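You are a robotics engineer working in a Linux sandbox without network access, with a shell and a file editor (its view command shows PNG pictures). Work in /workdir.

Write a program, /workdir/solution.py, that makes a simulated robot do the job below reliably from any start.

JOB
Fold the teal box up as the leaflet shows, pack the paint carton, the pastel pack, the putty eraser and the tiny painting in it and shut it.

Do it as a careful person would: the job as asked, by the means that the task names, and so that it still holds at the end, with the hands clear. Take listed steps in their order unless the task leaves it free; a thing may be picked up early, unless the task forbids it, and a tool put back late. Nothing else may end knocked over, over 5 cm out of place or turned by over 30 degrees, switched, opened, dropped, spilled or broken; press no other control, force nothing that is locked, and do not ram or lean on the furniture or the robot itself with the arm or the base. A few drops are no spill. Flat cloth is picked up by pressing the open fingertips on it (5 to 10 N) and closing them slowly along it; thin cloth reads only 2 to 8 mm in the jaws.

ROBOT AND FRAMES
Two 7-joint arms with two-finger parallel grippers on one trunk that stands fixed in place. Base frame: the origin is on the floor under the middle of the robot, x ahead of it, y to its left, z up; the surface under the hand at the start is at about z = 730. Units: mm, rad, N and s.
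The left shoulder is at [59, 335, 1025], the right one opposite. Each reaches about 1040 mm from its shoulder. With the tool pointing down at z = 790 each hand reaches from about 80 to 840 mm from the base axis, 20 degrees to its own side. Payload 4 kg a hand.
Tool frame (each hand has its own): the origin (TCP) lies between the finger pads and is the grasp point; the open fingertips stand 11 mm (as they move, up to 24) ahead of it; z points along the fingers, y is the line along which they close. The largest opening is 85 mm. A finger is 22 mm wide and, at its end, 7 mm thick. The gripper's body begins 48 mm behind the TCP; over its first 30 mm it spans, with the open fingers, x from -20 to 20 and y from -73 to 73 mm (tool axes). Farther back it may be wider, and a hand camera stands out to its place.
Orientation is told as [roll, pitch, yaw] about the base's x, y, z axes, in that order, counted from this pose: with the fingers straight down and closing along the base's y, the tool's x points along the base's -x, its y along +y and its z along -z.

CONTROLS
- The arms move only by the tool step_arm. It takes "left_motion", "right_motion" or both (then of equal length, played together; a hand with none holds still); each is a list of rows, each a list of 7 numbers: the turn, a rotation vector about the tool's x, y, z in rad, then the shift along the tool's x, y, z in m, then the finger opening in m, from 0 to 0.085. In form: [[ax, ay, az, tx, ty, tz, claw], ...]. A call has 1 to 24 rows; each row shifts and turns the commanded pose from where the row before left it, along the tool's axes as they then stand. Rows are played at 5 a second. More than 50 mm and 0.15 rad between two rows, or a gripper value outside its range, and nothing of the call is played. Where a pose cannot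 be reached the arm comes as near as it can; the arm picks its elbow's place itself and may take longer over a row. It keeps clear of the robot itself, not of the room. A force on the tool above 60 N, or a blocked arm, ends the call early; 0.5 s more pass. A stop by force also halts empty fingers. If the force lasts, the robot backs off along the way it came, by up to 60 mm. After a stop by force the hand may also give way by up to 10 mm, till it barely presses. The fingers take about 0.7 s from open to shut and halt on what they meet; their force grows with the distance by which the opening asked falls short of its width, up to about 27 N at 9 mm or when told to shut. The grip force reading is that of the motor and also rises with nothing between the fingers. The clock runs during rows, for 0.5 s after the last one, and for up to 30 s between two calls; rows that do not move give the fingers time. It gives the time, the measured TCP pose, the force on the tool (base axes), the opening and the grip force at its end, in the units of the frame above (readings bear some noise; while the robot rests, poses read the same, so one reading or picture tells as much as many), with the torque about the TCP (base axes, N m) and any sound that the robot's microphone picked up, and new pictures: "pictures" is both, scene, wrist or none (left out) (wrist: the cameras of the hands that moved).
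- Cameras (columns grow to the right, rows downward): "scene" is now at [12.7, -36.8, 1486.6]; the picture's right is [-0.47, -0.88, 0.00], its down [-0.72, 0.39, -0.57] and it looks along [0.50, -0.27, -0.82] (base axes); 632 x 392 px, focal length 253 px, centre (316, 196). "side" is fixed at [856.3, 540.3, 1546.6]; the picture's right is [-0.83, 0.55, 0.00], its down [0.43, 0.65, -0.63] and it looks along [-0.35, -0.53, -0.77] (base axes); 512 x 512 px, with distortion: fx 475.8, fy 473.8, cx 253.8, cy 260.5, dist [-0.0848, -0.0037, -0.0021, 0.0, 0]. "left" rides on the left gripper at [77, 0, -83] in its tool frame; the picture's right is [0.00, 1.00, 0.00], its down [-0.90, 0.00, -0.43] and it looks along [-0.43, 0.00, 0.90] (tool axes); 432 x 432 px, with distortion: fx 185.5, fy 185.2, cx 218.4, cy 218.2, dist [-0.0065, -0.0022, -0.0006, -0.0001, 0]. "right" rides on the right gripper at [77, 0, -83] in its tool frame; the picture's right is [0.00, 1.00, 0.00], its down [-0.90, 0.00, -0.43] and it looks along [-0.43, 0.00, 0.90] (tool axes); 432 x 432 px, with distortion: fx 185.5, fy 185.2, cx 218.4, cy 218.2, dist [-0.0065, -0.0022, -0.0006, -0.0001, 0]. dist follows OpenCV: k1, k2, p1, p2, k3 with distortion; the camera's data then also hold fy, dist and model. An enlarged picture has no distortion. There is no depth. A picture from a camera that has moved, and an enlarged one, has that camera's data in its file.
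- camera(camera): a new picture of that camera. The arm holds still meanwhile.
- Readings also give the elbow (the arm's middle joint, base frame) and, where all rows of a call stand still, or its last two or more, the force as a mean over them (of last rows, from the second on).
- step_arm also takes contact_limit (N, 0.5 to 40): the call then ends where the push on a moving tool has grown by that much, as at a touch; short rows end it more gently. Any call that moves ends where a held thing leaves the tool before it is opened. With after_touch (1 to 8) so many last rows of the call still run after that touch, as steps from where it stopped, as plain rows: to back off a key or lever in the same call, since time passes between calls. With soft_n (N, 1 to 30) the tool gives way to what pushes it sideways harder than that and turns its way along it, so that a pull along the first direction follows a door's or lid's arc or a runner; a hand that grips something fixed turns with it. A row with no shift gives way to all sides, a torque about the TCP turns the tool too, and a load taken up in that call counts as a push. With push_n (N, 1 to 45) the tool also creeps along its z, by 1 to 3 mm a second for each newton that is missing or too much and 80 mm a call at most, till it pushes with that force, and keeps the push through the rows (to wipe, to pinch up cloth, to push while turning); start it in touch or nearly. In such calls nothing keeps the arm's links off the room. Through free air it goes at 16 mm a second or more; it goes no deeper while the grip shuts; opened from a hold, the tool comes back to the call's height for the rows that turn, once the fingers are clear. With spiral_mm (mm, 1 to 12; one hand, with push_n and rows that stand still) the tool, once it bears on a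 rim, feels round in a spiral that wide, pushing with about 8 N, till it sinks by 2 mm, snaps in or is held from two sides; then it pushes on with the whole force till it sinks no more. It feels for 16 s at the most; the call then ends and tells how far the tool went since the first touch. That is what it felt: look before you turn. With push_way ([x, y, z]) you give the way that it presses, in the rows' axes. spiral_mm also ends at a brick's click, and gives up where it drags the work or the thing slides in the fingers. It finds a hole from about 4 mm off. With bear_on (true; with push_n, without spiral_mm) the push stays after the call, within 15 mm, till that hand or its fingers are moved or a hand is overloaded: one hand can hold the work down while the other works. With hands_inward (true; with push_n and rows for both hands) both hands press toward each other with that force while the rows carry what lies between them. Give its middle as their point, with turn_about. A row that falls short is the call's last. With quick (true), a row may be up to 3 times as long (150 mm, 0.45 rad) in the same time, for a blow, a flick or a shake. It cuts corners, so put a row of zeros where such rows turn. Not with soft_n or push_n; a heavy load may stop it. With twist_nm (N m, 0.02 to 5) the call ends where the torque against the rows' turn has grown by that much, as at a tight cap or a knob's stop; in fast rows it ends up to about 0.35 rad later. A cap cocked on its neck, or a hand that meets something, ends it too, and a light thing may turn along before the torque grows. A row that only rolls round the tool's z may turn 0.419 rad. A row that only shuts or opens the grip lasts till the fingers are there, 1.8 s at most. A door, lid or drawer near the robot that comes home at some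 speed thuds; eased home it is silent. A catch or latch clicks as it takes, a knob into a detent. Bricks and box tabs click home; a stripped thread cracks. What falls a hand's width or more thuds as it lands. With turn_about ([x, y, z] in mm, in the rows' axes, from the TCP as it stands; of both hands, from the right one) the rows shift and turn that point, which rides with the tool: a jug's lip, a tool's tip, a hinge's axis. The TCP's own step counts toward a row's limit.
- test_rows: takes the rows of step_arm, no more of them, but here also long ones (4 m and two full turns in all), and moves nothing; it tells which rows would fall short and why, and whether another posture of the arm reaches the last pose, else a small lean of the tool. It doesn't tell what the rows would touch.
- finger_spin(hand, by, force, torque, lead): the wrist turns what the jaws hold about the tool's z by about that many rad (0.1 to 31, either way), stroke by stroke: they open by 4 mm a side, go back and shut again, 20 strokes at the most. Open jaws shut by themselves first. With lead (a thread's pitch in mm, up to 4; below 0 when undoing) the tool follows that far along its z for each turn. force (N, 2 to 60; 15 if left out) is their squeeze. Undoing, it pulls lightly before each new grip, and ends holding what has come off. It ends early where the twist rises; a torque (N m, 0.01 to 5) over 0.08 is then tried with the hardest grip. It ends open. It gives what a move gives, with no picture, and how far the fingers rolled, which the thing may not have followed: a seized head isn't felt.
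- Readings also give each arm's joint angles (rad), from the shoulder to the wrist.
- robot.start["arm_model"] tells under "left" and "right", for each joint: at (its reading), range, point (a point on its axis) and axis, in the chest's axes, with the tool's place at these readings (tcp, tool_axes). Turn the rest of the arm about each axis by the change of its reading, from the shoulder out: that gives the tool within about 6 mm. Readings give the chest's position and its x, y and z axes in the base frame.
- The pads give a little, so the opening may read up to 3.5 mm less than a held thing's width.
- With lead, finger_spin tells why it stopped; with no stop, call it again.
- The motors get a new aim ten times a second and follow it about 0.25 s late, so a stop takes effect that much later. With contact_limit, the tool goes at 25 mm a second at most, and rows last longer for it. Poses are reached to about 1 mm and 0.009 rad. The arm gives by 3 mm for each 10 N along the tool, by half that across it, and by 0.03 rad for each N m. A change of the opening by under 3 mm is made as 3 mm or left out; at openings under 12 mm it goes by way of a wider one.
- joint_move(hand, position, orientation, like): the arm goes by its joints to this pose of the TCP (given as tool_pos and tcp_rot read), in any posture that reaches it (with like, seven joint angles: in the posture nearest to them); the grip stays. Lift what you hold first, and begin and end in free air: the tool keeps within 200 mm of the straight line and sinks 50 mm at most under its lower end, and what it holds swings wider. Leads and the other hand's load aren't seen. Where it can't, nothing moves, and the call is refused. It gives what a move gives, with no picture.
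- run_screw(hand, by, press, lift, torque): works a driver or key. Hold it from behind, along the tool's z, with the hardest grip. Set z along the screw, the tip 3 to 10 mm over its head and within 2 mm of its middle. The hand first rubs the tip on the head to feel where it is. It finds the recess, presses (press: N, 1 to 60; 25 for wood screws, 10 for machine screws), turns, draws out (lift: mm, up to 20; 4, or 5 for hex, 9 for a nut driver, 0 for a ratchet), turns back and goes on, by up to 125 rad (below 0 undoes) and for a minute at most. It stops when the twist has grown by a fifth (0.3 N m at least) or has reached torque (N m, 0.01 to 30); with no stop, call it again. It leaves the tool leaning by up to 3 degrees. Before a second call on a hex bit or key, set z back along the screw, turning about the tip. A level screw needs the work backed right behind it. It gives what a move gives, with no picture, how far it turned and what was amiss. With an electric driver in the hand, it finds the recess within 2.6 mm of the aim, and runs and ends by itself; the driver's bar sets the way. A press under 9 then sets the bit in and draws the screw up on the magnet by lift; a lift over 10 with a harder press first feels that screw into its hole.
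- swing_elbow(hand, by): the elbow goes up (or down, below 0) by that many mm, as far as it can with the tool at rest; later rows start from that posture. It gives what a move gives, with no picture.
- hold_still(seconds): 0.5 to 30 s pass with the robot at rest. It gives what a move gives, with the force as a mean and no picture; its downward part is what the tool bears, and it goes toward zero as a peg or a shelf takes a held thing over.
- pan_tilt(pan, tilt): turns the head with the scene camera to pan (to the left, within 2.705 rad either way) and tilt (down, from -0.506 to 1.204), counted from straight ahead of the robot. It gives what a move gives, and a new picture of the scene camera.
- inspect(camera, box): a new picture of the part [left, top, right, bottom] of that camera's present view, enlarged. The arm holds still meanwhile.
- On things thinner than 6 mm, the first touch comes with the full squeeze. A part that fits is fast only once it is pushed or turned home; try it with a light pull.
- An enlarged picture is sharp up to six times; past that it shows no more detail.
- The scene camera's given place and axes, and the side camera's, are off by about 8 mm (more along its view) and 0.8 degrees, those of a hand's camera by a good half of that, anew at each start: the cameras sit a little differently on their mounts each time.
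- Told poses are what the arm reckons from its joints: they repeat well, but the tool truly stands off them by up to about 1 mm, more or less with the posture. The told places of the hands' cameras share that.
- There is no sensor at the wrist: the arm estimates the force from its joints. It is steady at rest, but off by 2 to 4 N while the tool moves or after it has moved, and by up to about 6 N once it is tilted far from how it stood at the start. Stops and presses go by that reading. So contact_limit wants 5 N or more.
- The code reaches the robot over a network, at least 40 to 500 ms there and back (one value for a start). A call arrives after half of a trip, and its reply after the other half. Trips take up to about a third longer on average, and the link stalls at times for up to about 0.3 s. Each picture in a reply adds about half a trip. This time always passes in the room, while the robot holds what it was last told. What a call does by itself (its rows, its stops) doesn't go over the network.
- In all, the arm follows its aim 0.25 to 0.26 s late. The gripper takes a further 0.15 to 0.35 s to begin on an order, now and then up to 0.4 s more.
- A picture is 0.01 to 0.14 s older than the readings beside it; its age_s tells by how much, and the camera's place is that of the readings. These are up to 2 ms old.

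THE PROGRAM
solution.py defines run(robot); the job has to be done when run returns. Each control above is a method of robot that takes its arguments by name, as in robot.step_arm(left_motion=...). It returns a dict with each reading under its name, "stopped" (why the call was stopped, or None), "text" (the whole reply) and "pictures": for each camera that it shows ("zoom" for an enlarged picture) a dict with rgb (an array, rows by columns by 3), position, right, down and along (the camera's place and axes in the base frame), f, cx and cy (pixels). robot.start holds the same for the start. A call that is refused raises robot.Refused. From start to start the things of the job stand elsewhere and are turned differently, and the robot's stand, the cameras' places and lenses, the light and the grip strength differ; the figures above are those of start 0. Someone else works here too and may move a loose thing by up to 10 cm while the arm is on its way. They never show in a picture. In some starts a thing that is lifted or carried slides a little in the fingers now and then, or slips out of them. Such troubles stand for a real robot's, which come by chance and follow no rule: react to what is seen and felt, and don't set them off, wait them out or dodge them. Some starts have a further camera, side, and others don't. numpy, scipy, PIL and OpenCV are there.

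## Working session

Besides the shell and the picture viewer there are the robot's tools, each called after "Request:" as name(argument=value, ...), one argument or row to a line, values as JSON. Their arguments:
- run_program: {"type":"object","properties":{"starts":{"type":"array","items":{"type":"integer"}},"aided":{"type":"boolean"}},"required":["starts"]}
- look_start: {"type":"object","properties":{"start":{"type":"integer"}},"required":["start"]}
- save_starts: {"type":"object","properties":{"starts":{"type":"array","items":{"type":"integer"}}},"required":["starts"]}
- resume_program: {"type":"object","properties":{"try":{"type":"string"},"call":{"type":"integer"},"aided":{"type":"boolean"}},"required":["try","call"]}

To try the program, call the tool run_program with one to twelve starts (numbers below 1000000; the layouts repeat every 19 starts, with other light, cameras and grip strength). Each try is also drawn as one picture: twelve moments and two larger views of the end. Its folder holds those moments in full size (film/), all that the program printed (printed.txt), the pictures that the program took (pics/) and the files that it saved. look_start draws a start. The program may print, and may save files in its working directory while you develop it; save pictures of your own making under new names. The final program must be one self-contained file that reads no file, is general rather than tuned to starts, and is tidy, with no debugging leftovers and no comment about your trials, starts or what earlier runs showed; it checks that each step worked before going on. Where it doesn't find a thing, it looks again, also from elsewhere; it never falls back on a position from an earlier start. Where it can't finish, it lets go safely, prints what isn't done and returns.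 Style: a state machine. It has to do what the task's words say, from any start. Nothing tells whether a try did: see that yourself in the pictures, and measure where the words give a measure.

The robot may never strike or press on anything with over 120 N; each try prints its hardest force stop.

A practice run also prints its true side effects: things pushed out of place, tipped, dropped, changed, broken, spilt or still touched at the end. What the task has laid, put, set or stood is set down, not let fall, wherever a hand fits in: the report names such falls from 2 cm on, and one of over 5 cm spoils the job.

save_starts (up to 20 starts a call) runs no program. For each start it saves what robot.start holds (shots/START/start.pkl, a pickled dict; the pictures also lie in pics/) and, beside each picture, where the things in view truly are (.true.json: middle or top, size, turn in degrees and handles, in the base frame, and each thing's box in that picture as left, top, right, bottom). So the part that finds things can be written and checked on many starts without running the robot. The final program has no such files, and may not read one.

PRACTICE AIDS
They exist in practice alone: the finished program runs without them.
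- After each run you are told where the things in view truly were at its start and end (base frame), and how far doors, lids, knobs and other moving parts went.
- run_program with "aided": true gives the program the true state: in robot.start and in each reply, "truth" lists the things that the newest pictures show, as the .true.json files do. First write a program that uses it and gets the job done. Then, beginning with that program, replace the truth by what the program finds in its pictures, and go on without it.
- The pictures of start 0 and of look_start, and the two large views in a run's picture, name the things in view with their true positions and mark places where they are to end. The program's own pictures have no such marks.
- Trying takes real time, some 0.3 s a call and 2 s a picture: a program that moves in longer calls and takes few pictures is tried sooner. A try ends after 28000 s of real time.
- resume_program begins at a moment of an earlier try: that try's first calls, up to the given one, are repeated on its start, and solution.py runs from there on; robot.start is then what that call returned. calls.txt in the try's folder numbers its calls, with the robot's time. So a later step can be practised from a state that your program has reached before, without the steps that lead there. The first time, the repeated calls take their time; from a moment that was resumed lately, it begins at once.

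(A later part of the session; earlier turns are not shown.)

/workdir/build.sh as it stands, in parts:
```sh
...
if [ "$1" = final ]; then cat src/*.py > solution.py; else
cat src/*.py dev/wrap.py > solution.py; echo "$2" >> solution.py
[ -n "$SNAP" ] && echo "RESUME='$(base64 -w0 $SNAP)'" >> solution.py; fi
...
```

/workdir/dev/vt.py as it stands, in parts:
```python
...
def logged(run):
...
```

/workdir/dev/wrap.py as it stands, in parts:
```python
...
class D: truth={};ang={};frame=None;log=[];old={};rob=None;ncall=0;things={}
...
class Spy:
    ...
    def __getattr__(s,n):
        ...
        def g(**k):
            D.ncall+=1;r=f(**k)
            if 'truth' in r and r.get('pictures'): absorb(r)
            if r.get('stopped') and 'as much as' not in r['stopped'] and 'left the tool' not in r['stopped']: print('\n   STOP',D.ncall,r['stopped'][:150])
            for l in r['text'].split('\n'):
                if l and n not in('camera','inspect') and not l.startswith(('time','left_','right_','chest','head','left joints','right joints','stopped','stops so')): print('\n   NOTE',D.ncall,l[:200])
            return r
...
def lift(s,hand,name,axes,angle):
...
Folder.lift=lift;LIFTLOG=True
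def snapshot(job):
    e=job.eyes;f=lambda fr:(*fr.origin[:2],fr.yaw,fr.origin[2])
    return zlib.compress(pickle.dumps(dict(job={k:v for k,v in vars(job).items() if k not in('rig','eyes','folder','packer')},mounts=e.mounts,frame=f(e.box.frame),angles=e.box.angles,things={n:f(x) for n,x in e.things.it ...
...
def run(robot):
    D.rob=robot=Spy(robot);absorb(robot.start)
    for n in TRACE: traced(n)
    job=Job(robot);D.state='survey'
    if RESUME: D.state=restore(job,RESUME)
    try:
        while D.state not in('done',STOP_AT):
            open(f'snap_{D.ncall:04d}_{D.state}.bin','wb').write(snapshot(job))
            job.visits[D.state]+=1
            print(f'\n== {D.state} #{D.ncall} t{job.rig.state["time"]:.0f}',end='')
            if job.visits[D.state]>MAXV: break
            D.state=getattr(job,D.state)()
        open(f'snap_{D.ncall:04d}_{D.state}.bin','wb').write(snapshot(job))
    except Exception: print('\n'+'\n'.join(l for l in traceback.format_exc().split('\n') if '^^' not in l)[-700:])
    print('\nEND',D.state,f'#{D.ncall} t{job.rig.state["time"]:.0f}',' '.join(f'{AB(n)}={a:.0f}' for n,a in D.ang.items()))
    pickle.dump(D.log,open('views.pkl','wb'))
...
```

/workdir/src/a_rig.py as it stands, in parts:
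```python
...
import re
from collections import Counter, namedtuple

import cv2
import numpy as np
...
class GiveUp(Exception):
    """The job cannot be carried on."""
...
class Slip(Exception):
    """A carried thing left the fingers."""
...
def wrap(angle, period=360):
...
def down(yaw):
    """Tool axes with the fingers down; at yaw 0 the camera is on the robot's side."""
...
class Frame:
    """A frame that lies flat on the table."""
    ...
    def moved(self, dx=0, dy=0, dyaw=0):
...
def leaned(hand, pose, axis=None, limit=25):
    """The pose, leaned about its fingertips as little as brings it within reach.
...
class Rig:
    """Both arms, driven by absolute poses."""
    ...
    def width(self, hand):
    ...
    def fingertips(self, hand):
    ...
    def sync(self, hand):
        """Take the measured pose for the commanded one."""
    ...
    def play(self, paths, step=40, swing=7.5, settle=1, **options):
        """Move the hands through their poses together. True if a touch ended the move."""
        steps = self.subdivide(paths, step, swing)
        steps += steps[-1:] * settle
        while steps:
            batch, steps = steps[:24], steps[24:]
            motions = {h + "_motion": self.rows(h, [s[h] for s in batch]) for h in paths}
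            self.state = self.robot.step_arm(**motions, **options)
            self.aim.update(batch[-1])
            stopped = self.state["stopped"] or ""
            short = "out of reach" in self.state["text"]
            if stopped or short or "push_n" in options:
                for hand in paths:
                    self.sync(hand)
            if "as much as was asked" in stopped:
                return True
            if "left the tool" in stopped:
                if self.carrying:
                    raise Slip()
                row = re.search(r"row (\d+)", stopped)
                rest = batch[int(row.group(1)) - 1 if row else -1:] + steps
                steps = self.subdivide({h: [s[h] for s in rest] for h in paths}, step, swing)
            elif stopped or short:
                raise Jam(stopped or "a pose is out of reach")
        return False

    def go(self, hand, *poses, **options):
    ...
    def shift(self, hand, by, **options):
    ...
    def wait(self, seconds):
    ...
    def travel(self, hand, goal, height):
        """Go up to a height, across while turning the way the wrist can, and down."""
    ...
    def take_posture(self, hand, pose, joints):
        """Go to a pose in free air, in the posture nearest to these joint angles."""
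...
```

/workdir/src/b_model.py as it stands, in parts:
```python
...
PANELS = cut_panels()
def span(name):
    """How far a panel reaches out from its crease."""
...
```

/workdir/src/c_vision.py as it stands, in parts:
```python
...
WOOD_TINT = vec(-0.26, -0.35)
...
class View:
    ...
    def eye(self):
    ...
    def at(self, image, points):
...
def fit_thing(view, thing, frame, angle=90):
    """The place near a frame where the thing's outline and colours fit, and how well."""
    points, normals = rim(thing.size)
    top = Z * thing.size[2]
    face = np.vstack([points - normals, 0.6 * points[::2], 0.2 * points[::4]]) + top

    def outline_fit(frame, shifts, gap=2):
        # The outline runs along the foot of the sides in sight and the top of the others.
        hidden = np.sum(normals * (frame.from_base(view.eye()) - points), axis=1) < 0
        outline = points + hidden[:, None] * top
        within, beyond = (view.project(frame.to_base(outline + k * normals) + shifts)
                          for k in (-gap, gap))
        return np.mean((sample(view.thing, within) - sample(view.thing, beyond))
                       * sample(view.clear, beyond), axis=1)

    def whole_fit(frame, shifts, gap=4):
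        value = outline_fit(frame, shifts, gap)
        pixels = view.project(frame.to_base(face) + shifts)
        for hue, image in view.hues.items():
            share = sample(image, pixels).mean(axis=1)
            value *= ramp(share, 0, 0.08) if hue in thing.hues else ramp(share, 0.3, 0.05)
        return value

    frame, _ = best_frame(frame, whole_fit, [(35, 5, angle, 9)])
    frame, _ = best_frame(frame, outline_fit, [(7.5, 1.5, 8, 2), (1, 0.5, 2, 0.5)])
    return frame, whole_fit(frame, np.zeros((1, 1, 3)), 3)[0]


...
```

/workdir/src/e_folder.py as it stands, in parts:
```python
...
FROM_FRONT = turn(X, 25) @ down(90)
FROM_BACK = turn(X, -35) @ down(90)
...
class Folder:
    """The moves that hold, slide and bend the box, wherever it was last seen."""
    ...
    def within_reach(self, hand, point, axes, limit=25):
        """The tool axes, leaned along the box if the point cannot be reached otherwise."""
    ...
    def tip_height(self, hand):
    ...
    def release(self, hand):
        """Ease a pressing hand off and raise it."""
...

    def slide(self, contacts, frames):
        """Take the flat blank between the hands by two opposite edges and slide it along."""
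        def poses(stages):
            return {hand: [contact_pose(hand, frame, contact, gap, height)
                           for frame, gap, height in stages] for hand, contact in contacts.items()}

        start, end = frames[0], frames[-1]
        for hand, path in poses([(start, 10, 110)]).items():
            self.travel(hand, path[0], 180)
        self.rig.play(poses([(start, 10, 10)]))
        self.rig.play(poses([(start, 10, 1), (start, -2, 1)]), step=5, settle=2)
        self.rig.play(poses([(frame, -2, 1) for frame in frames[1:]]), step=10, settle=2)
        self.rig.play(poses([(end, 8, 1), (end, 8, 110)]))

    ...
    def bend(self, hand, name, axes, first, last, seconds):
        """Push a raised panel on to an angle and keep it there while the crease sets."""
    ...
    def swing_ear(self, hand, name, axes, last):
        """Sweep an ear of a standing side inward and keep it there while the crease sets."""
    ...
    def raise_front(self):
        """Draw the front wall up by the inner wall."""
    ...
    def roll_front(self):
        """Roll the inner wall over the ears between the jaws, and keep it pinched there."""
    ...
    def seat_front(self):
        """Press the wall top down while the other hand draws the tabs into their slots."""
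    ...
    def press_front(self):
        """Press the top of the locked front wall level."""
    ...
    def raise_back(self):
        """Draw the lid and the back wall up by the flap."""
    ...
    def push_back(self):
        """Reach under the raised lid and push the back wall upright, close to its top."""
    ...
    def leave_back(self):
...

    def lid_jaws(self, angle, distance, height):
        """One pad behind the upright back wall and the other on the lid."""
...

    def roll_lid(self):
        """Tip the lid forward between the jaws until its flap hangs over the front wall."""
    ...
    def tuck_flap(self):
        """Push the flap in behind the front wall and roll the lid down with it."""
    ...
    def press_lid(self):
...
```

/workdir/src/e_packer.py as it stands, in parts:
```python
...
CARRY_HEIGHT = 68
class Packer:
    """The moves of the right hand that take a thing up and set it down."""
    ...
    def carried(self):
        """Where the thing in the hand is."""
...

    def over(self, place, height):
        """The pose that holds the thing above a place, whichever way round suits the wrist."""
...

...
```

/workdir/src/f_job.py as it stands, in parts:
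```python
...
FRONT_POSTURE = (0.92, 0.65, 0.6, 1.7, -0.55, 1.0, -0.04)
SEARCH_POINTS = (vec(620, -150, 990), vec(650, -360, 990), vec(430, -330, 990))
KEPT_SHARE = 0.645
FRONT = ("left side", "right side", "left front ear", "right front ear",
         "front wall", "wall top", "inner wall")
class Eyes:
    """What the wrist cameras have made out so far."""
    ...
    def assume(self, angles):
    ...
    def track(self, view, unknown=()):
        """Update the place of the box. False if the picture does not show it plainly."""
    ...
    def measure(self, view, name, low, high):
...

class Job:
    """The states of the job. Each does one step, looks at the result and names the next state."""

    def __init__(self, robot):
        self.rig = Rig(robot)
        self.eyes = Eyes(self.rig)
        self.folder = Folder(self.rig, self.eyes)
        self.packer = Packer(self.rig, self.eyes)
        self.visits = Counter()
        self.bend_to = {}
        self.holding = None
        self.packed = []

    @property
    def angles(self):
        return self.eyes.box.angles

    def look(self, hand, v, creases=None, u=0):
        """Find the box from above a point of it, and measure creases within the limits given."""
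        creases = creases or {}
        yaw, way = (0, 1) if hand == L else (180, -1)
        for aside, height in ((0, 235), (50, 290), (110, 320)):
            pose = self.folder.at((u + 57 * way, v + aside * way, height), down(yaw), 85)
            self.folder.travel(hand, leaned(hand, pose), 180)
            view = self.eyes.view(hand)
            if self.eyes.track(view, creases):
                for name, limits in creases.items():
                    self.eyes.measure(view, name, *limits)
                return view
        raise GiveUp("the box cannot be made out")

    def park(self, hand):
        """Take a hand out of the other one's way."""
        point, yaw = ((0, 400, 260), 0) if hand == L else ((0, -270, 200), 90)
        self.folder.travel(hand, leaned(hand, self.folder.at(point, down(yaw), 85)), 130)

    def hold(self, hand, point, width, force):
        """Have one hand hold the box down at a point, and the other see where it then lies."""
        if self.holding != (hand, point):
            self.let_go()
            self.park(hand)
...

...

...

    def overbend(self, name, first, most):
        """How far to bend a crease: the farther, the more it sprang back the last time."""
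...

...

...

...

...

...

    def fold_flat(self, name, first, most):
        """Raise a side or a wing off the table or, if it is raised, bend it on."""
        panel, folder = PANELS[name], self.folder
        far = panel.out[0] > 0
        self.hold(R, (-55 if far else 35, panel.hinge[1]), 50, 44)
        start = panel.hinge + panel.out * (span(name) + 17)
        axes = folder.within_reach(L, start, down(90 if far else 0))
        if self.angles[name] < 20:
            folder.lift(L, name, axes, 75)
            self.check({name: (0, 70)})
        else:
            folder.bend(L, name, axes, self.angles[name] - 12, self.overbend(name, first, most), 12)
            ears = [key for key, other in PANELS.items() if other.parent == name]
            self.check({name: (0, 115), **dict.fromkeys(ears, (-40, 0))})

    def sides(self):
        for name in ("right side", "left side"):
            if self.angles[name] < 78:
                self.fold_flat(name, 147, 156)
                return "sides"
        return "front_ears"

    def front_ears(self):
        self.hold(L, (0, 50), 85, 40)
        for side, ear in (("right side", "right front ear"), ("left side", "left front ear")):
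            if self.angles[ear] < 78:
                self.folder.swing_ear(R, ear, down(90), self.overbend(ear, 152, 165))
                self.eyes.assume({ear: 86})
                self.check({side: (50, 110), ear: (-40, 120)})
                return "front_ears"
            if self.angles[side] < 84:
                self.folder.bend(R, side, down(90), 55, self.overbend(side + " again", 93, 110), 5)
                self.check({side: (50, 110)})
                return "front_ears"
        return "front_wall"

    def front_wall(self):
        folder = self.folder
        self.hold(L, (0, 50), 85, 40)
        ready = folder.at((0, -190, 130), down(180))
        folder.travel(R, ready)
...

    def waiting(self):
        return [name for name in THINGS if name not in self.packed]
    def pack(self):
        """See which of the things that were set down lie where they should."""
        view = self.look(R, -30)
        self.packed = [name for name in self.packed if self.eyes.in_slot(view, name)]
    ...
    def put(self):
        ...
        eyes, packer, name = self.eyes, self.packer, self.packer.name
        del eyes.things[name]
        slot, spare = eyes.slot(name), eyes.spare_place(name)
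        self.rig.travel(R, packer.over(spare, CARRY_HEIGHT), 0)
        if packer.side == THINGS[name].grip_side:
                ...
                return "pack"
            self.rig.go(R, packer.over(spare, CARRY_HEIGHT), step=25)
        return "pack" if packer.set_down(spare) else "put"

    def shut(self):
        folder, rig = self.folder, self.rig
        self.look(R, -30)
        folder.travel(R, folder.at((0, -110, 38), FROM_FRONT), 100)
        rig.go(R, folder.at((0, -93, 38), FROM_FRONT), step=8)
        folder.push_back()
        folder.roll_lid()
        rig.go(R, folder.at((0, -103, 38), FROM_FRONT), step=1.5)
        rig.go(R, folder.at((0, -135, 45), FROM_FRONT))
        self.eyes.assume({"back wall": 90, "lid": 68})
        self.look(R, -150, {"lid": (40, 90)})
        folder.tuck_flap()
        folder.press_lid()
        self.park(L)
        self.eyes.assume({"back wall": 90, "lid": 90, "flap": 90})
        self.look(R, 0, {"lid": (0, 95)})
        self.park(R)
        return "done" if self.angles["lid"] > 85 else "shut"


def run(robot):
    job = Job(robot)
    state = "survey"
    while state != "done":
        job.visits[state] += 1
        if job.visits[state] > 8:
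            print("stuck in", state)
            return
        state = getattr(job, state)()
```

View /tmp/a.png

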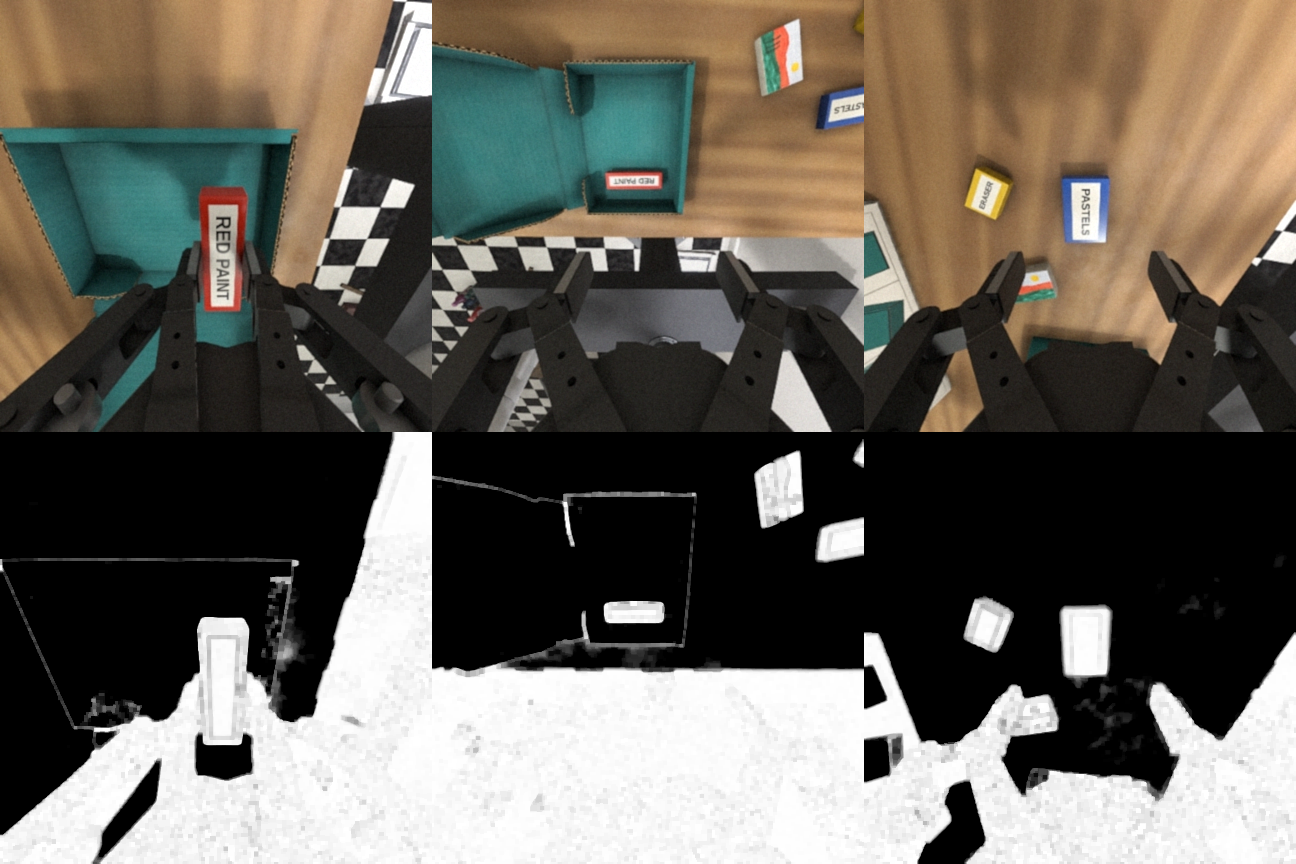

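```bash
cd /workdir && python3 - <<'E'
p='src/c_vision.py';s=open(p).read()
s=s.replace('''    def outline_fit(frame, shifts, gap=2):''','''    pixel = np.linalg.norm(view.eye() - frame.origin) / view.camera["f"]

    def outline_fit(frame, shifts, gap=2.2 * pixel):''').replace("0.2 * points[::4]]) + top\n\n","0.2 * points[::4]]) + top\n")
s=s.replace("def whole_fit(frame, shifts, gap=4):","def whole_fit(frame, shifts, gap=max(4, 3 * pixel)):").replace("np.zeros((1, 1, 3)), 3)[0]","np.zeros((1, 1, 3)), 3 * pixel)[0]")
open(p,'w').write(s)

p='src/a_rig.py';s=open(p).read()
s=s.replace("from collections import Counter, namedtuple\n","from collections import Counter, namedtuple\nfrom contextlib import suppress\n")
s=s.replace('''                if self.carrying:
                    raise Slip()
''','''                if self.carrying:
                    self.carrying = False
                    raise Slip()
''')
open(p,'w').write(s)

p='src/e_folder.py';s=open(p).read()
s=s.replace('''    def slide(self''','''    def withdraw(self, hand):
        """Open fingers that pinch something, and draw the hand back along them."""
        rig = self.rig
        rig.sync(hand)
        if rig.width(hand) > rig.aim[hand].width + 1.5:
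            rig.grip(hand, min(85, rig.width(hand) + 15))
        back = -rig.aim[hand].axes[:, 2]
        rig.shift(hand, 20 * back, step=4, settle=0)
        rig.shift(hand, back * np.clip((190 - self.tip_height(hand)) / max(back[2], 0.1), 0, 260))

    def slide(self''')
open(p,'w').write(s)

p='src/f_job.py';s=open(p).read()
a=s.index("class Job:");b=s.index("    def overbend(")
s=s[:a]+'''class Job:
    """The states of the job. Each does one step, looks at the result and names the next state."""

    def __init__(self, robot):
        self.rig = Rig(robot)
        self.eyes = Eyes(self.rig)
        self.folder = Folder(self.rig, self.eyes)
        self.packer = Packer(self.rig, self.eyes)
        self.visits = Counter()
        self.interrupted = None
        self.holding = None
        self.viewpoint = None
        self.moving = {}
        self.bend_to = {}
        self.packed = []

    @property
    def angles(self):
        return self.eyes.box.angles

    def step(self, state):
        """Carry out a state and return the next one."""
        self.visits[state] += 1
        if self.visits[state] > MOST_VISITS[state]:
            raise GiveUp(f"the step '{state}' keeps failing")
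        try:
            return getattr(self, state)()
        except Slip:
            self.eyes.things[self.packer.name] = self.packer.under_hand()
            return "pack"
        except (Jam, self.rig.robot.Refused):
            if state != "recover":
                self.interrupted = state
            return "recover"

    def recover(self):
        """After a move that was stopped, take the hands off and see how the box stands."""
        if self.rig.carrying:
            return "put"
        self.hands_off()
        if self.viewpoint is None:
            return "survey"
        for hand in (L, R):
            self.park(hand)
        self.look()
        return RESTART.get(self.interrupted, self.interrupted)

    def hands_off(self):
        """Set down what is carried and draw both hands back, the one that holds the box last."""
        if self.rig.carrying:
            with suppress(Jam, Slip, self.rig.robot.Refused):
                self.rig.shift(R, -120 * Z, step=5, contact_limit=6)
            self.rig.carrying = False
        order = (R, L) if self.holding and self.holding[0] == L else (L, R)
        self.holding = None
        for hand in order:
            with suppress(Jam, self.rig.robot.Refused):
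                self.folder.withdraw(hand)

    def look(self, viewpoint=None):
        """Find the box from a hand above it, and measure the creases that were being moved."""
        self.viewpoint = hand, u, v = viewpoint or self.viewpoint
        yaw, way = (0, 1) if hand == L else (180, -1)
        for aside, height in ((0, 235), (50, 290), (110, 320)):
            pose = self.folder.at((u + 57 * way, v + aside * way, height), down(yaw), 85)
            self.folder.travel(hand, leaned(hand, pose), 180)
            view = self.eyes.view(hand)
            if self.eyes.track(view, self.moving):
                for name, limits in self.moving.items():
                    self.eyes.measure(view, name, *limits)
                self.moving = {}
                return view
        raise GiveUp("the box cannot be made out")

    def park(self, hand):
        """Take a hand out of the other one's way."""
        point, yaw = ((0, 400, 260), 0) if hand == L else ((0, -270, 200), 90)
        self.folder.travel(hand, leaned(hand, self.folder.at(point, down(yaw), 85)), 130)

    def hold(self, hand, point, width, force, seen_from):
        """Have one hand hold the box down at a point, and the other see where it then lies."""
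        if self.holding != (hand, point):
            self.let_go()
            self.park(hand)
            self.look((R if hand == L else L, 0, seen_from))
            self.holding = (hand, point)
            self.folder.hold(hand, point, FROM_FRONT if hand == R else FROM_BACK, width, force)
            self.look()

    def let_go(self):
        if self.holding:
            hand, self.holding = self.holding[0], None
            self.folder.release(hand)
            self.park(hand)

'''+s[b:]
a=s.index("    def fold_flat(");b=s.index("    def waiting(")
s=s[:a]+'''    def fold_flat(self, name, first, most):
        """Raise a side or a wing off the table or, if it is raised, bend it on."""
        panel, folder = PANELS[name], self.folder
        far = panel.out[0] > 0
        self.hold(R, (-55 if far else 35, panel.hinge[1]), 50, 44, panel.hinge[1] + 80)
        start = panel.hinge + panel.out * (span(name) + 17)
        axes = folder.within_reach(L, start, down(90 if far else 0))
        if self.angles[name] < 20:
            self.moving = {name: (0, 70)}
            folder.lift(L, name, axes, 75)
        else:
            ears = [key for key, other in PANELS.items() if other.parent == name]
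            self.moving = {name: (0, 115), **dict.fromkeys(ears, (-40, 0))}
            folder.bend(L, name, axes, self.angles[name] - 12, self.overbend(name, first, most), 12)
        self.look()

    def sides(self):
        for name in ("right side", "left side"):
            if self.angles[name] < 78:
                self.fold_flat(name, 147, 156)
                return "sides"
        return "front_ears"

    def front_ears(self):
        self.hold(L, (0, 50), 85, 40, 0)
        for side, ear in (("right side", "right front ear"), ("left side", "left front ear")):
            if self.angles[ear] < 78:
                self.moving = {side: (50, 110), ear: (-40, 120)}
                self.folder.swing_ear(R, ear, down(90), self.overbend(ear, 152, 165))
                self.eyes.assume({ear: 86})
            elif self.angles[side] < 84:
                self.moving = {side: (50, 110)}
                self.folder.bend(R, side, down(90), 55, self.overbend(side + " again", 93, 110), 5)
            else:
                continue
            self.look()
            return "front_ears"
        return "front_wall"

    def front_wall(self):
        """Raise the inner wall, draw the front wall up by it, roll it over and lock its tabs."""
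        folder = self.folder
        if self.angles["front wall"] > 80:
            folder.press_front()
            return "back_ears"
        self.hold(L, (0, 50), 85, 40, 0)
        ready = folder.at((0, -190, 130), down(180))
        folder.travel(R, ready)
        self.rig.take_posture(R, ready, FRONT_POSTURE)
        if self.angles["front wall"] < 20 and self.angles["inner wall"] < 25:
            self.moving = {"inner wall": (0, 100)}
            folder.lift(R, "inner wall", down(180), 95)
        elif self.angles["front wall"] < 20:
            self.moving = {"front wall": (0, 60), "inner wall": (0, 90)}
            if folder.raise_front():
                self.moving["front wall"] = (22, 60)
        else:
            self.moving = {"front wall": (22, 95)}
            folder.roll_front()
            folder.seat_front()
            self.holding = None
            self.park(L)
            self.eyes.assume(dict.fromkeys(FRONT, 90))
        self.look()
        return "front_wall"

    def back_ears(self):
        self.hold(R, (0, -25), 85, 40, 150)
        for name in ("right back ear", "left back ear"):
            if self.angles[name] < 75:
                self.moving = {name: (-40, 120)}
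                axes = self.folder.within_reach(L, (-130, 115, 14), down(0))
                self.folder.swing_ear(L, name, axes, self.overbend(name, 152, 165))
                self.look()
                return "back_ears"
        return "wings"

    def wings(self):
        for name in ("right wing", "left wing"):
            if self.angles[name] < 86:
                self.fold_flat(name, 158, 168)
                return "wings"
        return "flap"

    def flap(self):
        if self.angles["flap"] > 30:
            return "back_wall"
        self.hold(R, (0, 215), 70, 44, 295)
        self.moving = {"flap": (0, 90)}
        self.folder.lift(L, "flap", down(0), 90)
        self.look()
        return "flap"

    def back_wall(self):
        if self.angles["back wall"] > 25:
            return "pack"
        self.hold(R, (0, -25), 85, 30, 150)
        self.moving, self.viewpoint = {"back wall": (0, 90), "lid": (0, 40)}, ABOVE_BOX
        self.folder.raise_back()
        self.folder.push_back()
        self.rig.wait(10)
        self.folder.leave_back()
        self.eyes.assume({"back wall": 42, "lid": 5})
        self.park(L)
        self.let_go()
        self.look()
        return "back_wall"

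'''+s[b:]
s=s.replace("view = self.look(R, -30)","view = self.look(ABOVE_BOX)")
s=s.replace("        del eyes.things[name]\n","        eyes.things.pop(name, None)\n")
s=s.replace("self.rig.travel(R, packer.over(spare, CARRY_HEIGHT), 0)","before = packer.over(spare, CARRY_HEIGHT)\n        self.rig.travel(R, before, before.p[2])").replace("self.rig.go(R, packer.over(spare, CARRY_HEIGHT), step=25)","self.rig.go(R, before, step=25)")
a=s.index("    def shut(self):")
s=s[:a]+'''    def shut(self):
        folder = self.folder
        self.moving = {"back wall": (20, 92), "lid": (0, 95)}
        folder.back_front()
        folder.push_back()
        folder.roll_lid()
        folder.leave_front()
        self.eyes.assume({"back wall": 90, "lid": 68})
        self.moving = {"lid": (40, 90)}
        self.look((R, 0, -150))
        self.moving = {"back wall": (20, 92), "lid": (0, 95)}
        folder.tuck_flap()
        folder.press_lid()
        self.park(L)
        self.eyes.assume({"back wall": 90, "lid": 90, "flap": 90})
        self.moving = {"lid": (0, 95)}
        self.look((R, 150, 0))
        self.park(R)
        return "done" if self.angles["lid"] > 85 else "shut"

    def undone(self):
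        steps = [] if self.visits["pack"] else ["folding the box"]
        return [*steps, *("packing the " + name for name in self.waiting()), "shutting the box"]


def run(robot):
    job = Job(robot)
    state = "survey"
    try:
        while state != "done":
            state = job.step(state)
    except GiveUp as reason:
        job.hands_off()
        print(f"Stopped because {reason}. Not done: {', '.join(job.undone())}.")
'''
s=s.replace('''KEPT_SHARE = 0.645''','''ABOVE_BOX = (R, 0, -30)
MOST_VISITS = {"survey": 5, "place": 8, "sides": 12, "front_ears": 12, "front_wall": 12,
               "back_ears": 7, "wings": 12, "flap": 6, "back_wall": 5, "pack": 30, "search": 8,
               "pick": 40, "put": 25, "shut": 4, "recover": 10}
RESTART = {"pick": "pack", "put": "pack"}
KEPT_SHARE = 0.645''')
open(p,'w').write(s)

p='src/e_folder.py';s=open(p).read()
s=s.replace('''    def lid_jaws(''','''    def back_front(self):
        """Stand the fingers before the front wall, so that the box cannot slide off."""
        self.travel(R, self.at((0, -110, 38), FROM_FRONT), 100)
        self.rig.go(R, self.at((0, -93, 38), FROM_FRONT), step=8)

    def leave_front(self):
        self.rig.go(R, self.at((0, -103, 38), FROM_FRONT), step=1.5)
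        self.rig.go(R, self.at((0, -135, 45), FROM_FRONT))

    def lid_jaws(''')
open(p,'w').write(s)

p='src/e_packer.py';s=open(p).read()
s=s.replace('''    def over(self''','''    def under_hand(self):
        """Where the thing would lie had it dropped straight down."""
        frame = self.carried()
        return Frame(*frame.origin[:2], frame.yaw, self.eyes.box.frame.origin[2])

    def over(self''')
open(p,'w').write(s)

p='dev/wrap.py';s=open(p).read()
s=s.replace("""            job.visits[D.state]+=1
""","").replace("D.state=getattr(job,D.state)()","D.state=job.step(D.state)").replace("MAXV=12","MAXV=14")
s=s.replace("and 'left the tool' not in r['stopped']: print","and ('left the tool' not in r['stopped'] or D.state in('pick','put')): print")
s=s.replace("    except Exception: print(","    except GiveUp as e: print('\\nGIVEUP',e);job.hands_off()\n    except Exception: print(")
s=s.replace("D.ncall+=1;r=f(**k)","""D.ncall+=1
            try: r=f(**k)
            except s.Refused as e: print('\\n   REFUSED',D.ncall,n,str(e)[:200]);raise""")
s=s.replace("def snapshot(job):","""def tracep(name):
    f=getattr(Packer,name)
    def g(s,*a,**k):
        print(f' ({name} z{s.rig.fingertips(R)[2]-730:.1f} w{s.rig.width(R):.1f} g{s.rig.state["right_gripper_force"]:.0f})',end='');return f(s,*a,**k)
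    setattr(Packer,name,g)
tracep('leave');tracep('check_grip')
def snapshot(job):""")
open(p,'w').write(s)
E
cat > dev/z2.py <<'E'
_grip=Rig.grip
def grip(s,h,w,**k):
    _grip(s,h,w,**k);print(f' (grip {w} -> w{s.width(h):.1f} g{s.state[h+"_gripper_force"]:.0f} z{s.fingertips(h)[2]-730:.1f})',end='')
Rig.grip=grip
E
SNAP=runs/048_start38/snap_0348_pack.bin ./build.sh dev "$(cat dev/z2.py)"
```

```text
(no output)
```

Request:
resume_program(
  try="048_start38",
  call=348,
  aided=true,
)

```text
start 38: the program ran to its end; ended at 1211 s after 141 calls; force stops 0; side effects: none; picture: runs/050_start38/film.png
truly, at the start (base frame, mm): teal box middle [501.0, 105.0, 731.0], turned -13.0 degrees; paint carton middle [368.0, -324.0, 740.0], turned 117.0 degrees; teal box inside top [501.0, 107.0, 733.0], turned -13.0 degrees; pastel pack middle [537.0, -263.0, 739.0], turned 101.0 degrees; putty eraser middle [642.0, -262.0, 738.0], turned -108.0 degrees; tiny painting middle [593.0, -140.0, 738.0], turned -158.0 degrees; teal box front wall middle [478.0, 2.0, 731.0], turned to -0.0 degrees (shut 90.0, open 0.0); teal box left side middle [378.0, 132.0, 731.0], turned to 0.0 degrees (shut 90.0, open 0.0); teal box wall top middle [472.0, -25.0, 731.0], turned to -0.0 degrees (shut 90.0, open 0.0); teal box left front ear middle [355.0, 28.0, 731.0], turned to -0.0 degrees (shut 90.0, open 0.0); teal box inner wall middle [466.0, -51.0, 731.0], turned to 0.0 degrees (shut 90.0, open 0.0); teal box back wall middle [524.0, 208.0, 731.0], turned to -0.0 degrees (shut 90.0, open 0.0); teal box right side middle [624.0, 78.0, 731.0], turned to 0.0 degrees (shut 90.0, open 0.0); teal box left back ear middle [401.0, 235.0, 731.0], turned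 to 0.0 degrees (shut 90.0, open 0.0); teal box right front ear middle [600.0, -27.0, 731.0], turned to -0.0 degrees (shut 90.0, open 0.0); teal box right back ear middle [646.0, 181.0, 731.0], turned to 0.0 degrees (shut 90.0, open 0.0)
truly, at the end (base frame, mm): teal box middle [474.0, 59.0, 731.0], turned 1.0 degrees; paint carton middle [421.0, 57.0, 743.0], turned 91.0 degrees; teal box inside top [474.0, 60.0, 733.0], turned 1.0 degrees; pastel pack middle [479.0, 35.0, 742.0], turned 91.0 degrees; tiny painting middle [534.0, 59.0, 741.0], turned -89.0 degrees; teal box wall top middle [475.0, -20.0, 780.0], turned to 86.0 degrees (shut 90.0, open 0.0); teal box front wall middle [475.0, -23.0, 756.0], turned to 89.4 degrees (shut 90.0, open 0.0); teal box inner wall middle [475.0, -16.0, 756.0], turned to 93.2 degrees (shut 90.0, open 0.0); teal box lid flap middle [475.0, -11.0, 757.0], turned to 86.0 degrees (shut 90.0, open 0.0); teal box lid middle [474.0, 66.0, 778.0], turned to 93.6 degrees (shut 90.0, open 0.0); teal box right lid wing middle [570.0, 64.0, 760.0], turned to 91.6 degrees (shut 90.0, open 0.0); teal box right side middle [576.0, 60.0, 756.0], turned to 89.3 degrees (shut 90.0, open 0.0); teal box left lid wing middle [378.0, 62.0, 760.0], turned to 94.7 degrees (shut 90.0, open 0.0); teal box left side middle [372.0, 58.0, 756.0], turned to 89.3 degrees (shut 90.0, open 0.0); teal box back wall middle [473.0, 141.0, 756.0], turned to 87.4 degrees (shut 90.0, open 0.0); teal box right back ear middle [548.0, 138.0, 756.0], turned to 89.4 degrees (shut 90.0, open 0.0)
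truly, parts that move: teal box front wall turns from 90 (shut) to 0 (open) degrees: -0 at the start, -0 to 90.5 on the way, 89.4 at the end; teal box left side turns from 90 (shut) to 0 (open) degrees: 0 at the start, 0 to 89.3 on the way, 89.3 at the end; teal box wall top turns from 90 (shut) to 0 (open) degrees: -0 at the start, -0 to 88.3 on the way, 86 at the end; teal box left front ear turns from 90 (shut) to 0 (open) degrees: -0 at the start, -0 to -0 on the way, -0 at the end; teal box inner wall turns from 90 (shut) to 0 (open) degrees: 0 at the start, 0 to 93.2 on the way, 93.2 at the end; teal box back wall turns from 90 (shut) to 0 (open) degrees: -0 at the start, -0 to 90.6 on the way, 87.4 at the end; teal box right side turns from 90 (shut) to 0 (open) degrees: 0 at the start, 0 to 89.3 on the way, 89.3 at the end; teal box left back ear turns from 90 (shut) to 0 (open) degrees: 0 at the start, 0 to 92.3 on the way, 89.4 at the end
<putty  q0.86 e[-0.5 -0.2] -0> <pastel q0.82 e[0.2 1. ] 0> (grip 38 -> w48.1 g19 z5.7)
== put #372 t961 (check_grip z72.7 w48.1 g19) [pastel q0.50 off[ 1. -2.] e[-0.6  2. ] 0] (leave z8.9 w48.1 g19) (grip 58 -> w58.0 g0 z10.9)
== pack #380 t977
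  #382 sh 0.60 mv [0.2 0.3] err [ 1.  -1.1] 0.5 |  | [paint  q0.84 off[3.5 2.5] e[-2.9 -2. ] 0] [pastel q0.88 off[-1. -1.] e[2.  0.6] -0]
== pick #382 t981 <putty  q0.85 e[2.5 0.3] 0> (grip 35 -> w44.7 g18 z5.9)
== put #388 t996 (check_grip z73.7 w44.7 g19) [putty  q0.56 off[ 0.5 -0.5] e[-0.3  0.6] 0] (leave z8.7 w44.7 g19) (grip 55 -> w55.1 g0 z10.6)
== pack #396 t1013
  #398 sh 0.58 mv [-0.2  0.2] err [ 0.8 -0.9] 0.5 |  | [paint  q0.80 off[5.  1.4] e[-4.6 -1.3] -0] [pastel q0.71 off[-4. -1.] e[4.8 0.3] 0] [putty  q0.64 off[-1.  2.] e[ 1.1 -2.3] 3]
== pick #398 t1017 <tiny p q0.28 MISS>
== search #400 t1021 <tiny p q0.92 e[ 0.1 -1.1] 0>
== pick #408 t1035 <tiny p q0.27 MISS>
== search #410 t1039 <tiny p q0.90 e[ 2.5 -3.2] 0>
== pick #418 t1053 <tiny p q0.31 MISS>
== search #420 t1057 <tiny p q0.92 e[ 1.5 -3.2] -2>
== pick #428 t1071 <tiny p q0.34 MISS>
== search #430 t1076 <tiny p q0.93 e[ 0.3 -1.8] 0>
== pick #438 t1090 <tiny p q0.38 e[ 2.6 -1.6] 1> (grip 60 -> w69.9 g19 z5.6)
== put #444 t1104 (check_grip z73.3 w69.9 g19) [tiny p q0.32 off[-3.5 -2. ] e[ 3.3 -0.6] -0] (leave z8.6 w69.9 g19) (grip 80 -> w80.1 g0 z12.0)
== pack #452 t1121
  #454 sh 0.57 mv [ 0.3 -0.1] err [ 1.1 -1. ] 0.5 |  | [paint  q0.81 off[-6.   2.1] e[ 6.5 -1.6] -0] [pastel q0.54 off[-5.   0.6] e[ 5.8 -1.2] 3] [putty  q0.32 off[-1.5  4. ] e[ 1.5 -4.1] 0] [tiny p q0.69 off[-0.5 -1. ] e[1.2 1.4] -0]
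== shut #454 t1124
    push_back #459 l [ 0.7 82.7 59.5] F[-0.4  2.2  3.9] w0 el684 | r [  0.7 -93.3  38.3] F[ 2.1 -0.7 -1. ] w0 el-131 | BW=90 LBE=90 RBE=90 LID=4 [-0.8 -0.1]
     roll_lid #462 l [-0.5 48.4 58.7] F[-1.2  0.7  1.1] w84 el546 | r [  0.5 -93.1  38.5] F[ 1.9 -1.   0.6] w0 el-131 | LBE=92 RBE=92 LID=66 [-1.5 -0.7]
  #467 sh 0.78 mv [-3.  -7.3] err [-1.1 -0.2] 0.4 | LBE=90 RBE=90 | LID 68/67
    tuck_flap #479 l [ 0.4 45.4 44.9] F[-0.2 -0.7  1.9] w78 el439 | r [  0.1 -92.7  53.9] F[1.5 3.2 1.3] w0 el-47 | WT=86 IW=93 BW=87 FL=87 LID=92 [-0.7 -1. ]
    press_lid #485 l [  0.1  65.8 104. ] F[-1.  -0.3 -0.7] w78 el462 | r [  0.1 -54.6 109.7] F[ 3.2  0.9 -0.5] w0 el-48 | 
  #488 sh 0.68 mv [ 0.  -0.6] err [0.7 0.4] 0.4 |  | LID 88/94
END done #489 t1211 FW=89 LS=89 WT=86 LFE=90 IW=93 BW=87 RS=89 LBE=89 RFE=90 RBE=89 LWg=95 FL=86 LID=94 RWg=92
```

View /workdir/runs/050_start38/film.png

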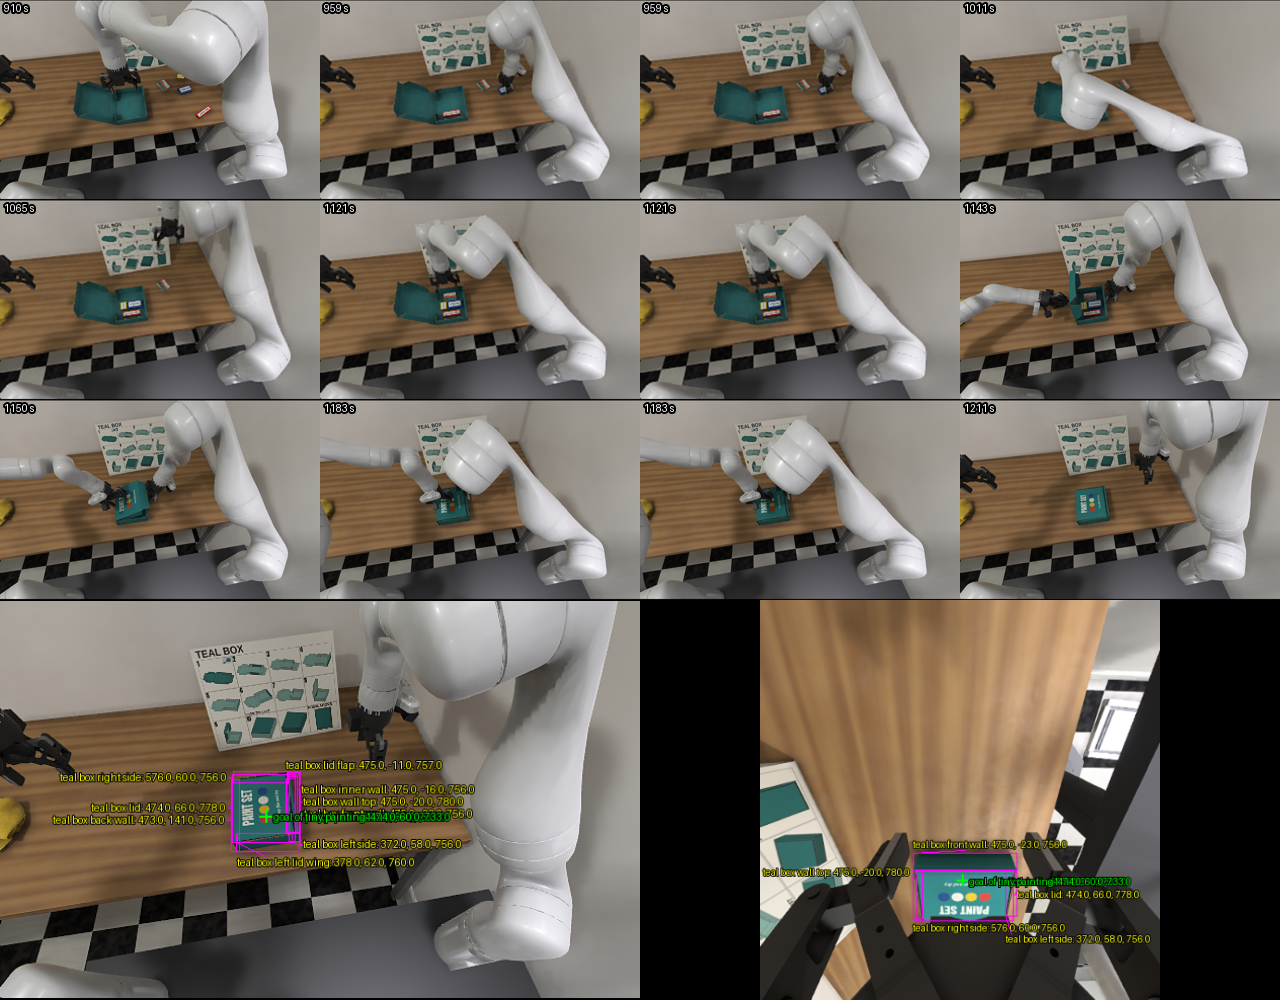

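```bash
cd /workdir && cp -r src src_050 && head -14 runs/050_start38/printed.txt | cut -c1-260; cat > dev/t1.py <<'E'
exec(open('dev/vt.py').read())
lg={d['call']:d for d in logged('050_start38')}
ims=[]
for c in (400,447,454):
    v=lg[c]['view'];ims.append(np.vstack([v.camera['rgb'][:340,:,::-1],(np.dstack([v.thing]*3)*255).astype(np.uint8)[:340]]))
cv2.imwrite('/tmp/a.png',np.hstack(ims))
E
python3 dev/t1.py
```

```text
== pack #348 t910
  #350 sh 0.65 mv [-0.2  0.2] err [ 0.8 -1. ] 0.5 | FW=89 LS=89 WT=88 LFE=90 IW=91 BW=42 RS=89 LBE=88 RFE=90 RBE=90 LWg=95 FL=48 RWg=92 |
== pick #350 t912 <pastel q0.96 e[ 1.  -0.2] 0> <paint  q0.77 e[-0.2  1.8] 0> (grip 18 -> w28.1 g18 z5.7)
== put #356 t926 (check_grip z72.8 w28.1 g18) [paint  q0.44 off[ 0.5 -1.5] e[-0.4  1.7] -0] (leave z8.7 w28.1 g18) (grip 38 -> w38.0 g0 z9.7)
== pack #364 t942
  #366 sh 0.59 mv [ 0.  -0.4] err [ 0.8 -1.4] 0.5 | RBE=88 | [paint  q0.82 off[2. 2.] e[-1.1 -1.7] 1]
== pick #366 t946 <putty  q0.86 e[-0.5 -0.2] -0> <pastel q0.82 e[0.2 1. ] 0> (grip 38 -> w48.1 g19 z5.7)
== put #372 t961 (check_grip z72.7 w48.1 g19) [pastel q0.50 off[ 1. -2.] e[-0.6  2. ] 0] (leave z8.9 w48.1 g19) (grip 58 -> w58.0 g0 z10.9)
== pack #380 t977
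  #382 sh 0.60 mv [0.2 0.3] err [ 1.  -1.1] 0.5 |  | [paint  q0.84 off[3.5 2.5] e[-2.9 -2. ] 0] [pastel q0.88 off[-1. -1.] e[2.  0.6] -0]
== pick #382 t981 <putty  q0.85 e[2.5 0.3] 0> (grip 35 -> w44.7 g18 z5.9)
== put #388 t996 (check_grip z73.7 w44.7 g19) [putty  q0.56 off[ 0.5 -0.5] e[-0.3  0.6] 0] (leave z8.7 w44.7 g19) (grip 55 -> w55.1 g0 z10.6)
== pack #396 t1013
```

View /tmp/a.png

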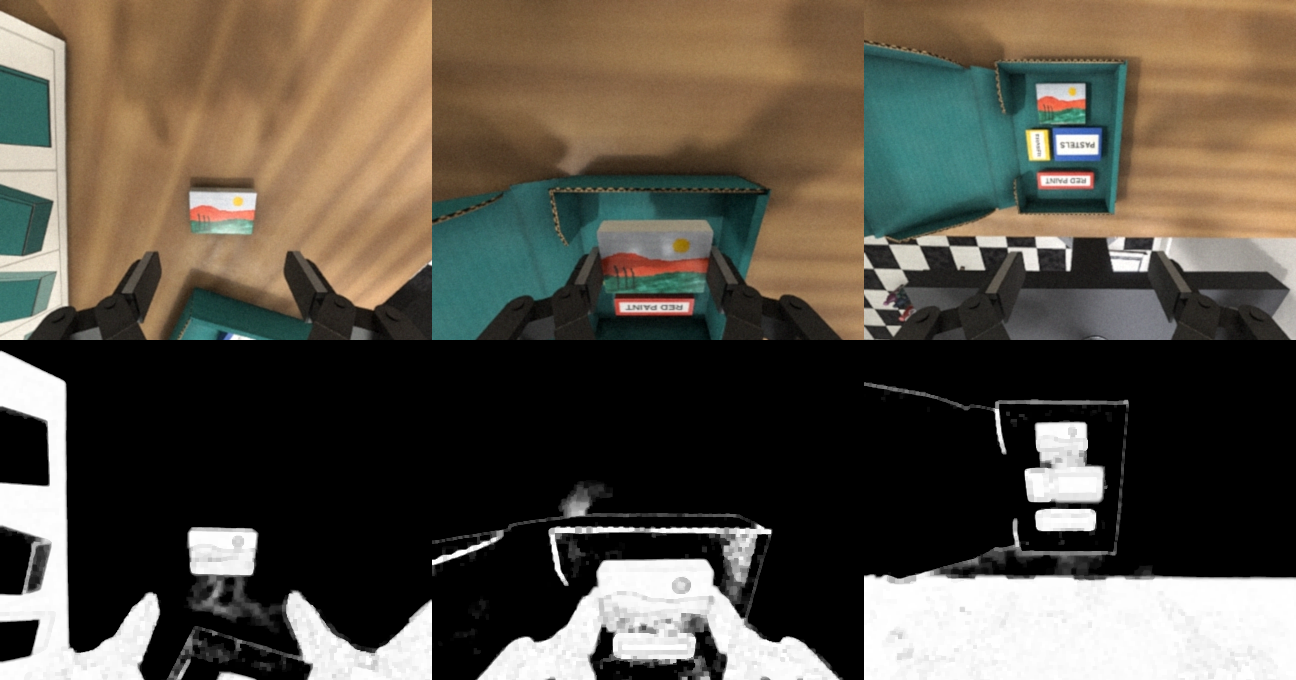

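```bash
cd /workdir && cat > dev/t3.py <<'E'
exec(open('dev/vt.py').read())
lg={d['call']:d for d in logged('050_start38')}
def tint(v):
    logs=np.log(cv2.GaussianBlur(v.camera['rgb'].astype(np.float32),(0,0),.7)+6);t=np.diff(logs,axis=2)
    w=(np.abs(t-WOOD_TINT)<(.12,.17)).all(2)&(v.clear>0);print('wb',np.median(t[w],axis=0)-WOOD_TINT);return t-(np.median(t[w],axis=0)-WOOD_TINT)
for c,pts in ((400,dict(green=(235,228),green2=(215,229),red=(230,213),sky=(210,197),teal=(260,320),woodglare=(215,250))),(447,dict(green=(240,282),green2=(210,286),teal=(100,270),tealdark=(300,240),tealdark2=(300,200))),(454,dict(green=(200,117),teal=(60,130),tealdark=(200,205),yellow=(165,145),blue=(190,145)))):
    t=tint(lg[c]['view'])
    for n,(x,y) in pts.items(): print(c,n,t[y-1:y+2,x-1:x+2].mean((0,1)),lg[c]['view'].camera['rgb'][y,x])
E
python3 dev/t3.py
```

```text
wb [0. 0.]
400 green [ 0.18 -0.09] [178 218 199]
400 green2 [ 0.19 -0.08] [180 224 206]
400 red [-0.52 -0.14] [247 139 118]
400 sky [-0.    0.01] [223 223 226]
400 teal [ 0.7  -0.08] [30 63 58]
400 woodglare [-0.17 -0.2 ] [169 143 119]
wb [-0.   -0.02]
447 green [ 0.73 -0.16] [ 59 128 107]
447 green2 [ 0.67 -0.13] [ 67 139 119]
447 teal [0.65 0.  ] [ 54 109 107]
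447 tealdark [ 0.84 -0.01] [27 73 69]
447 tealdark2 [ 0.86 -0.02] [ 8 28 28]
wb [ 0.   -0.01]
454 green [ 0.76 -0.18] [ 69 154 126]
454 teal [ 0.71 -0.01] [ 57 126 121]
454 tealdark [ 0.5  -0.03] [19 37 34]
454 yellow [-0.07 -0.57] [244 222 109]
454 blue [0.24 0.35] [ 89 118 174]
```

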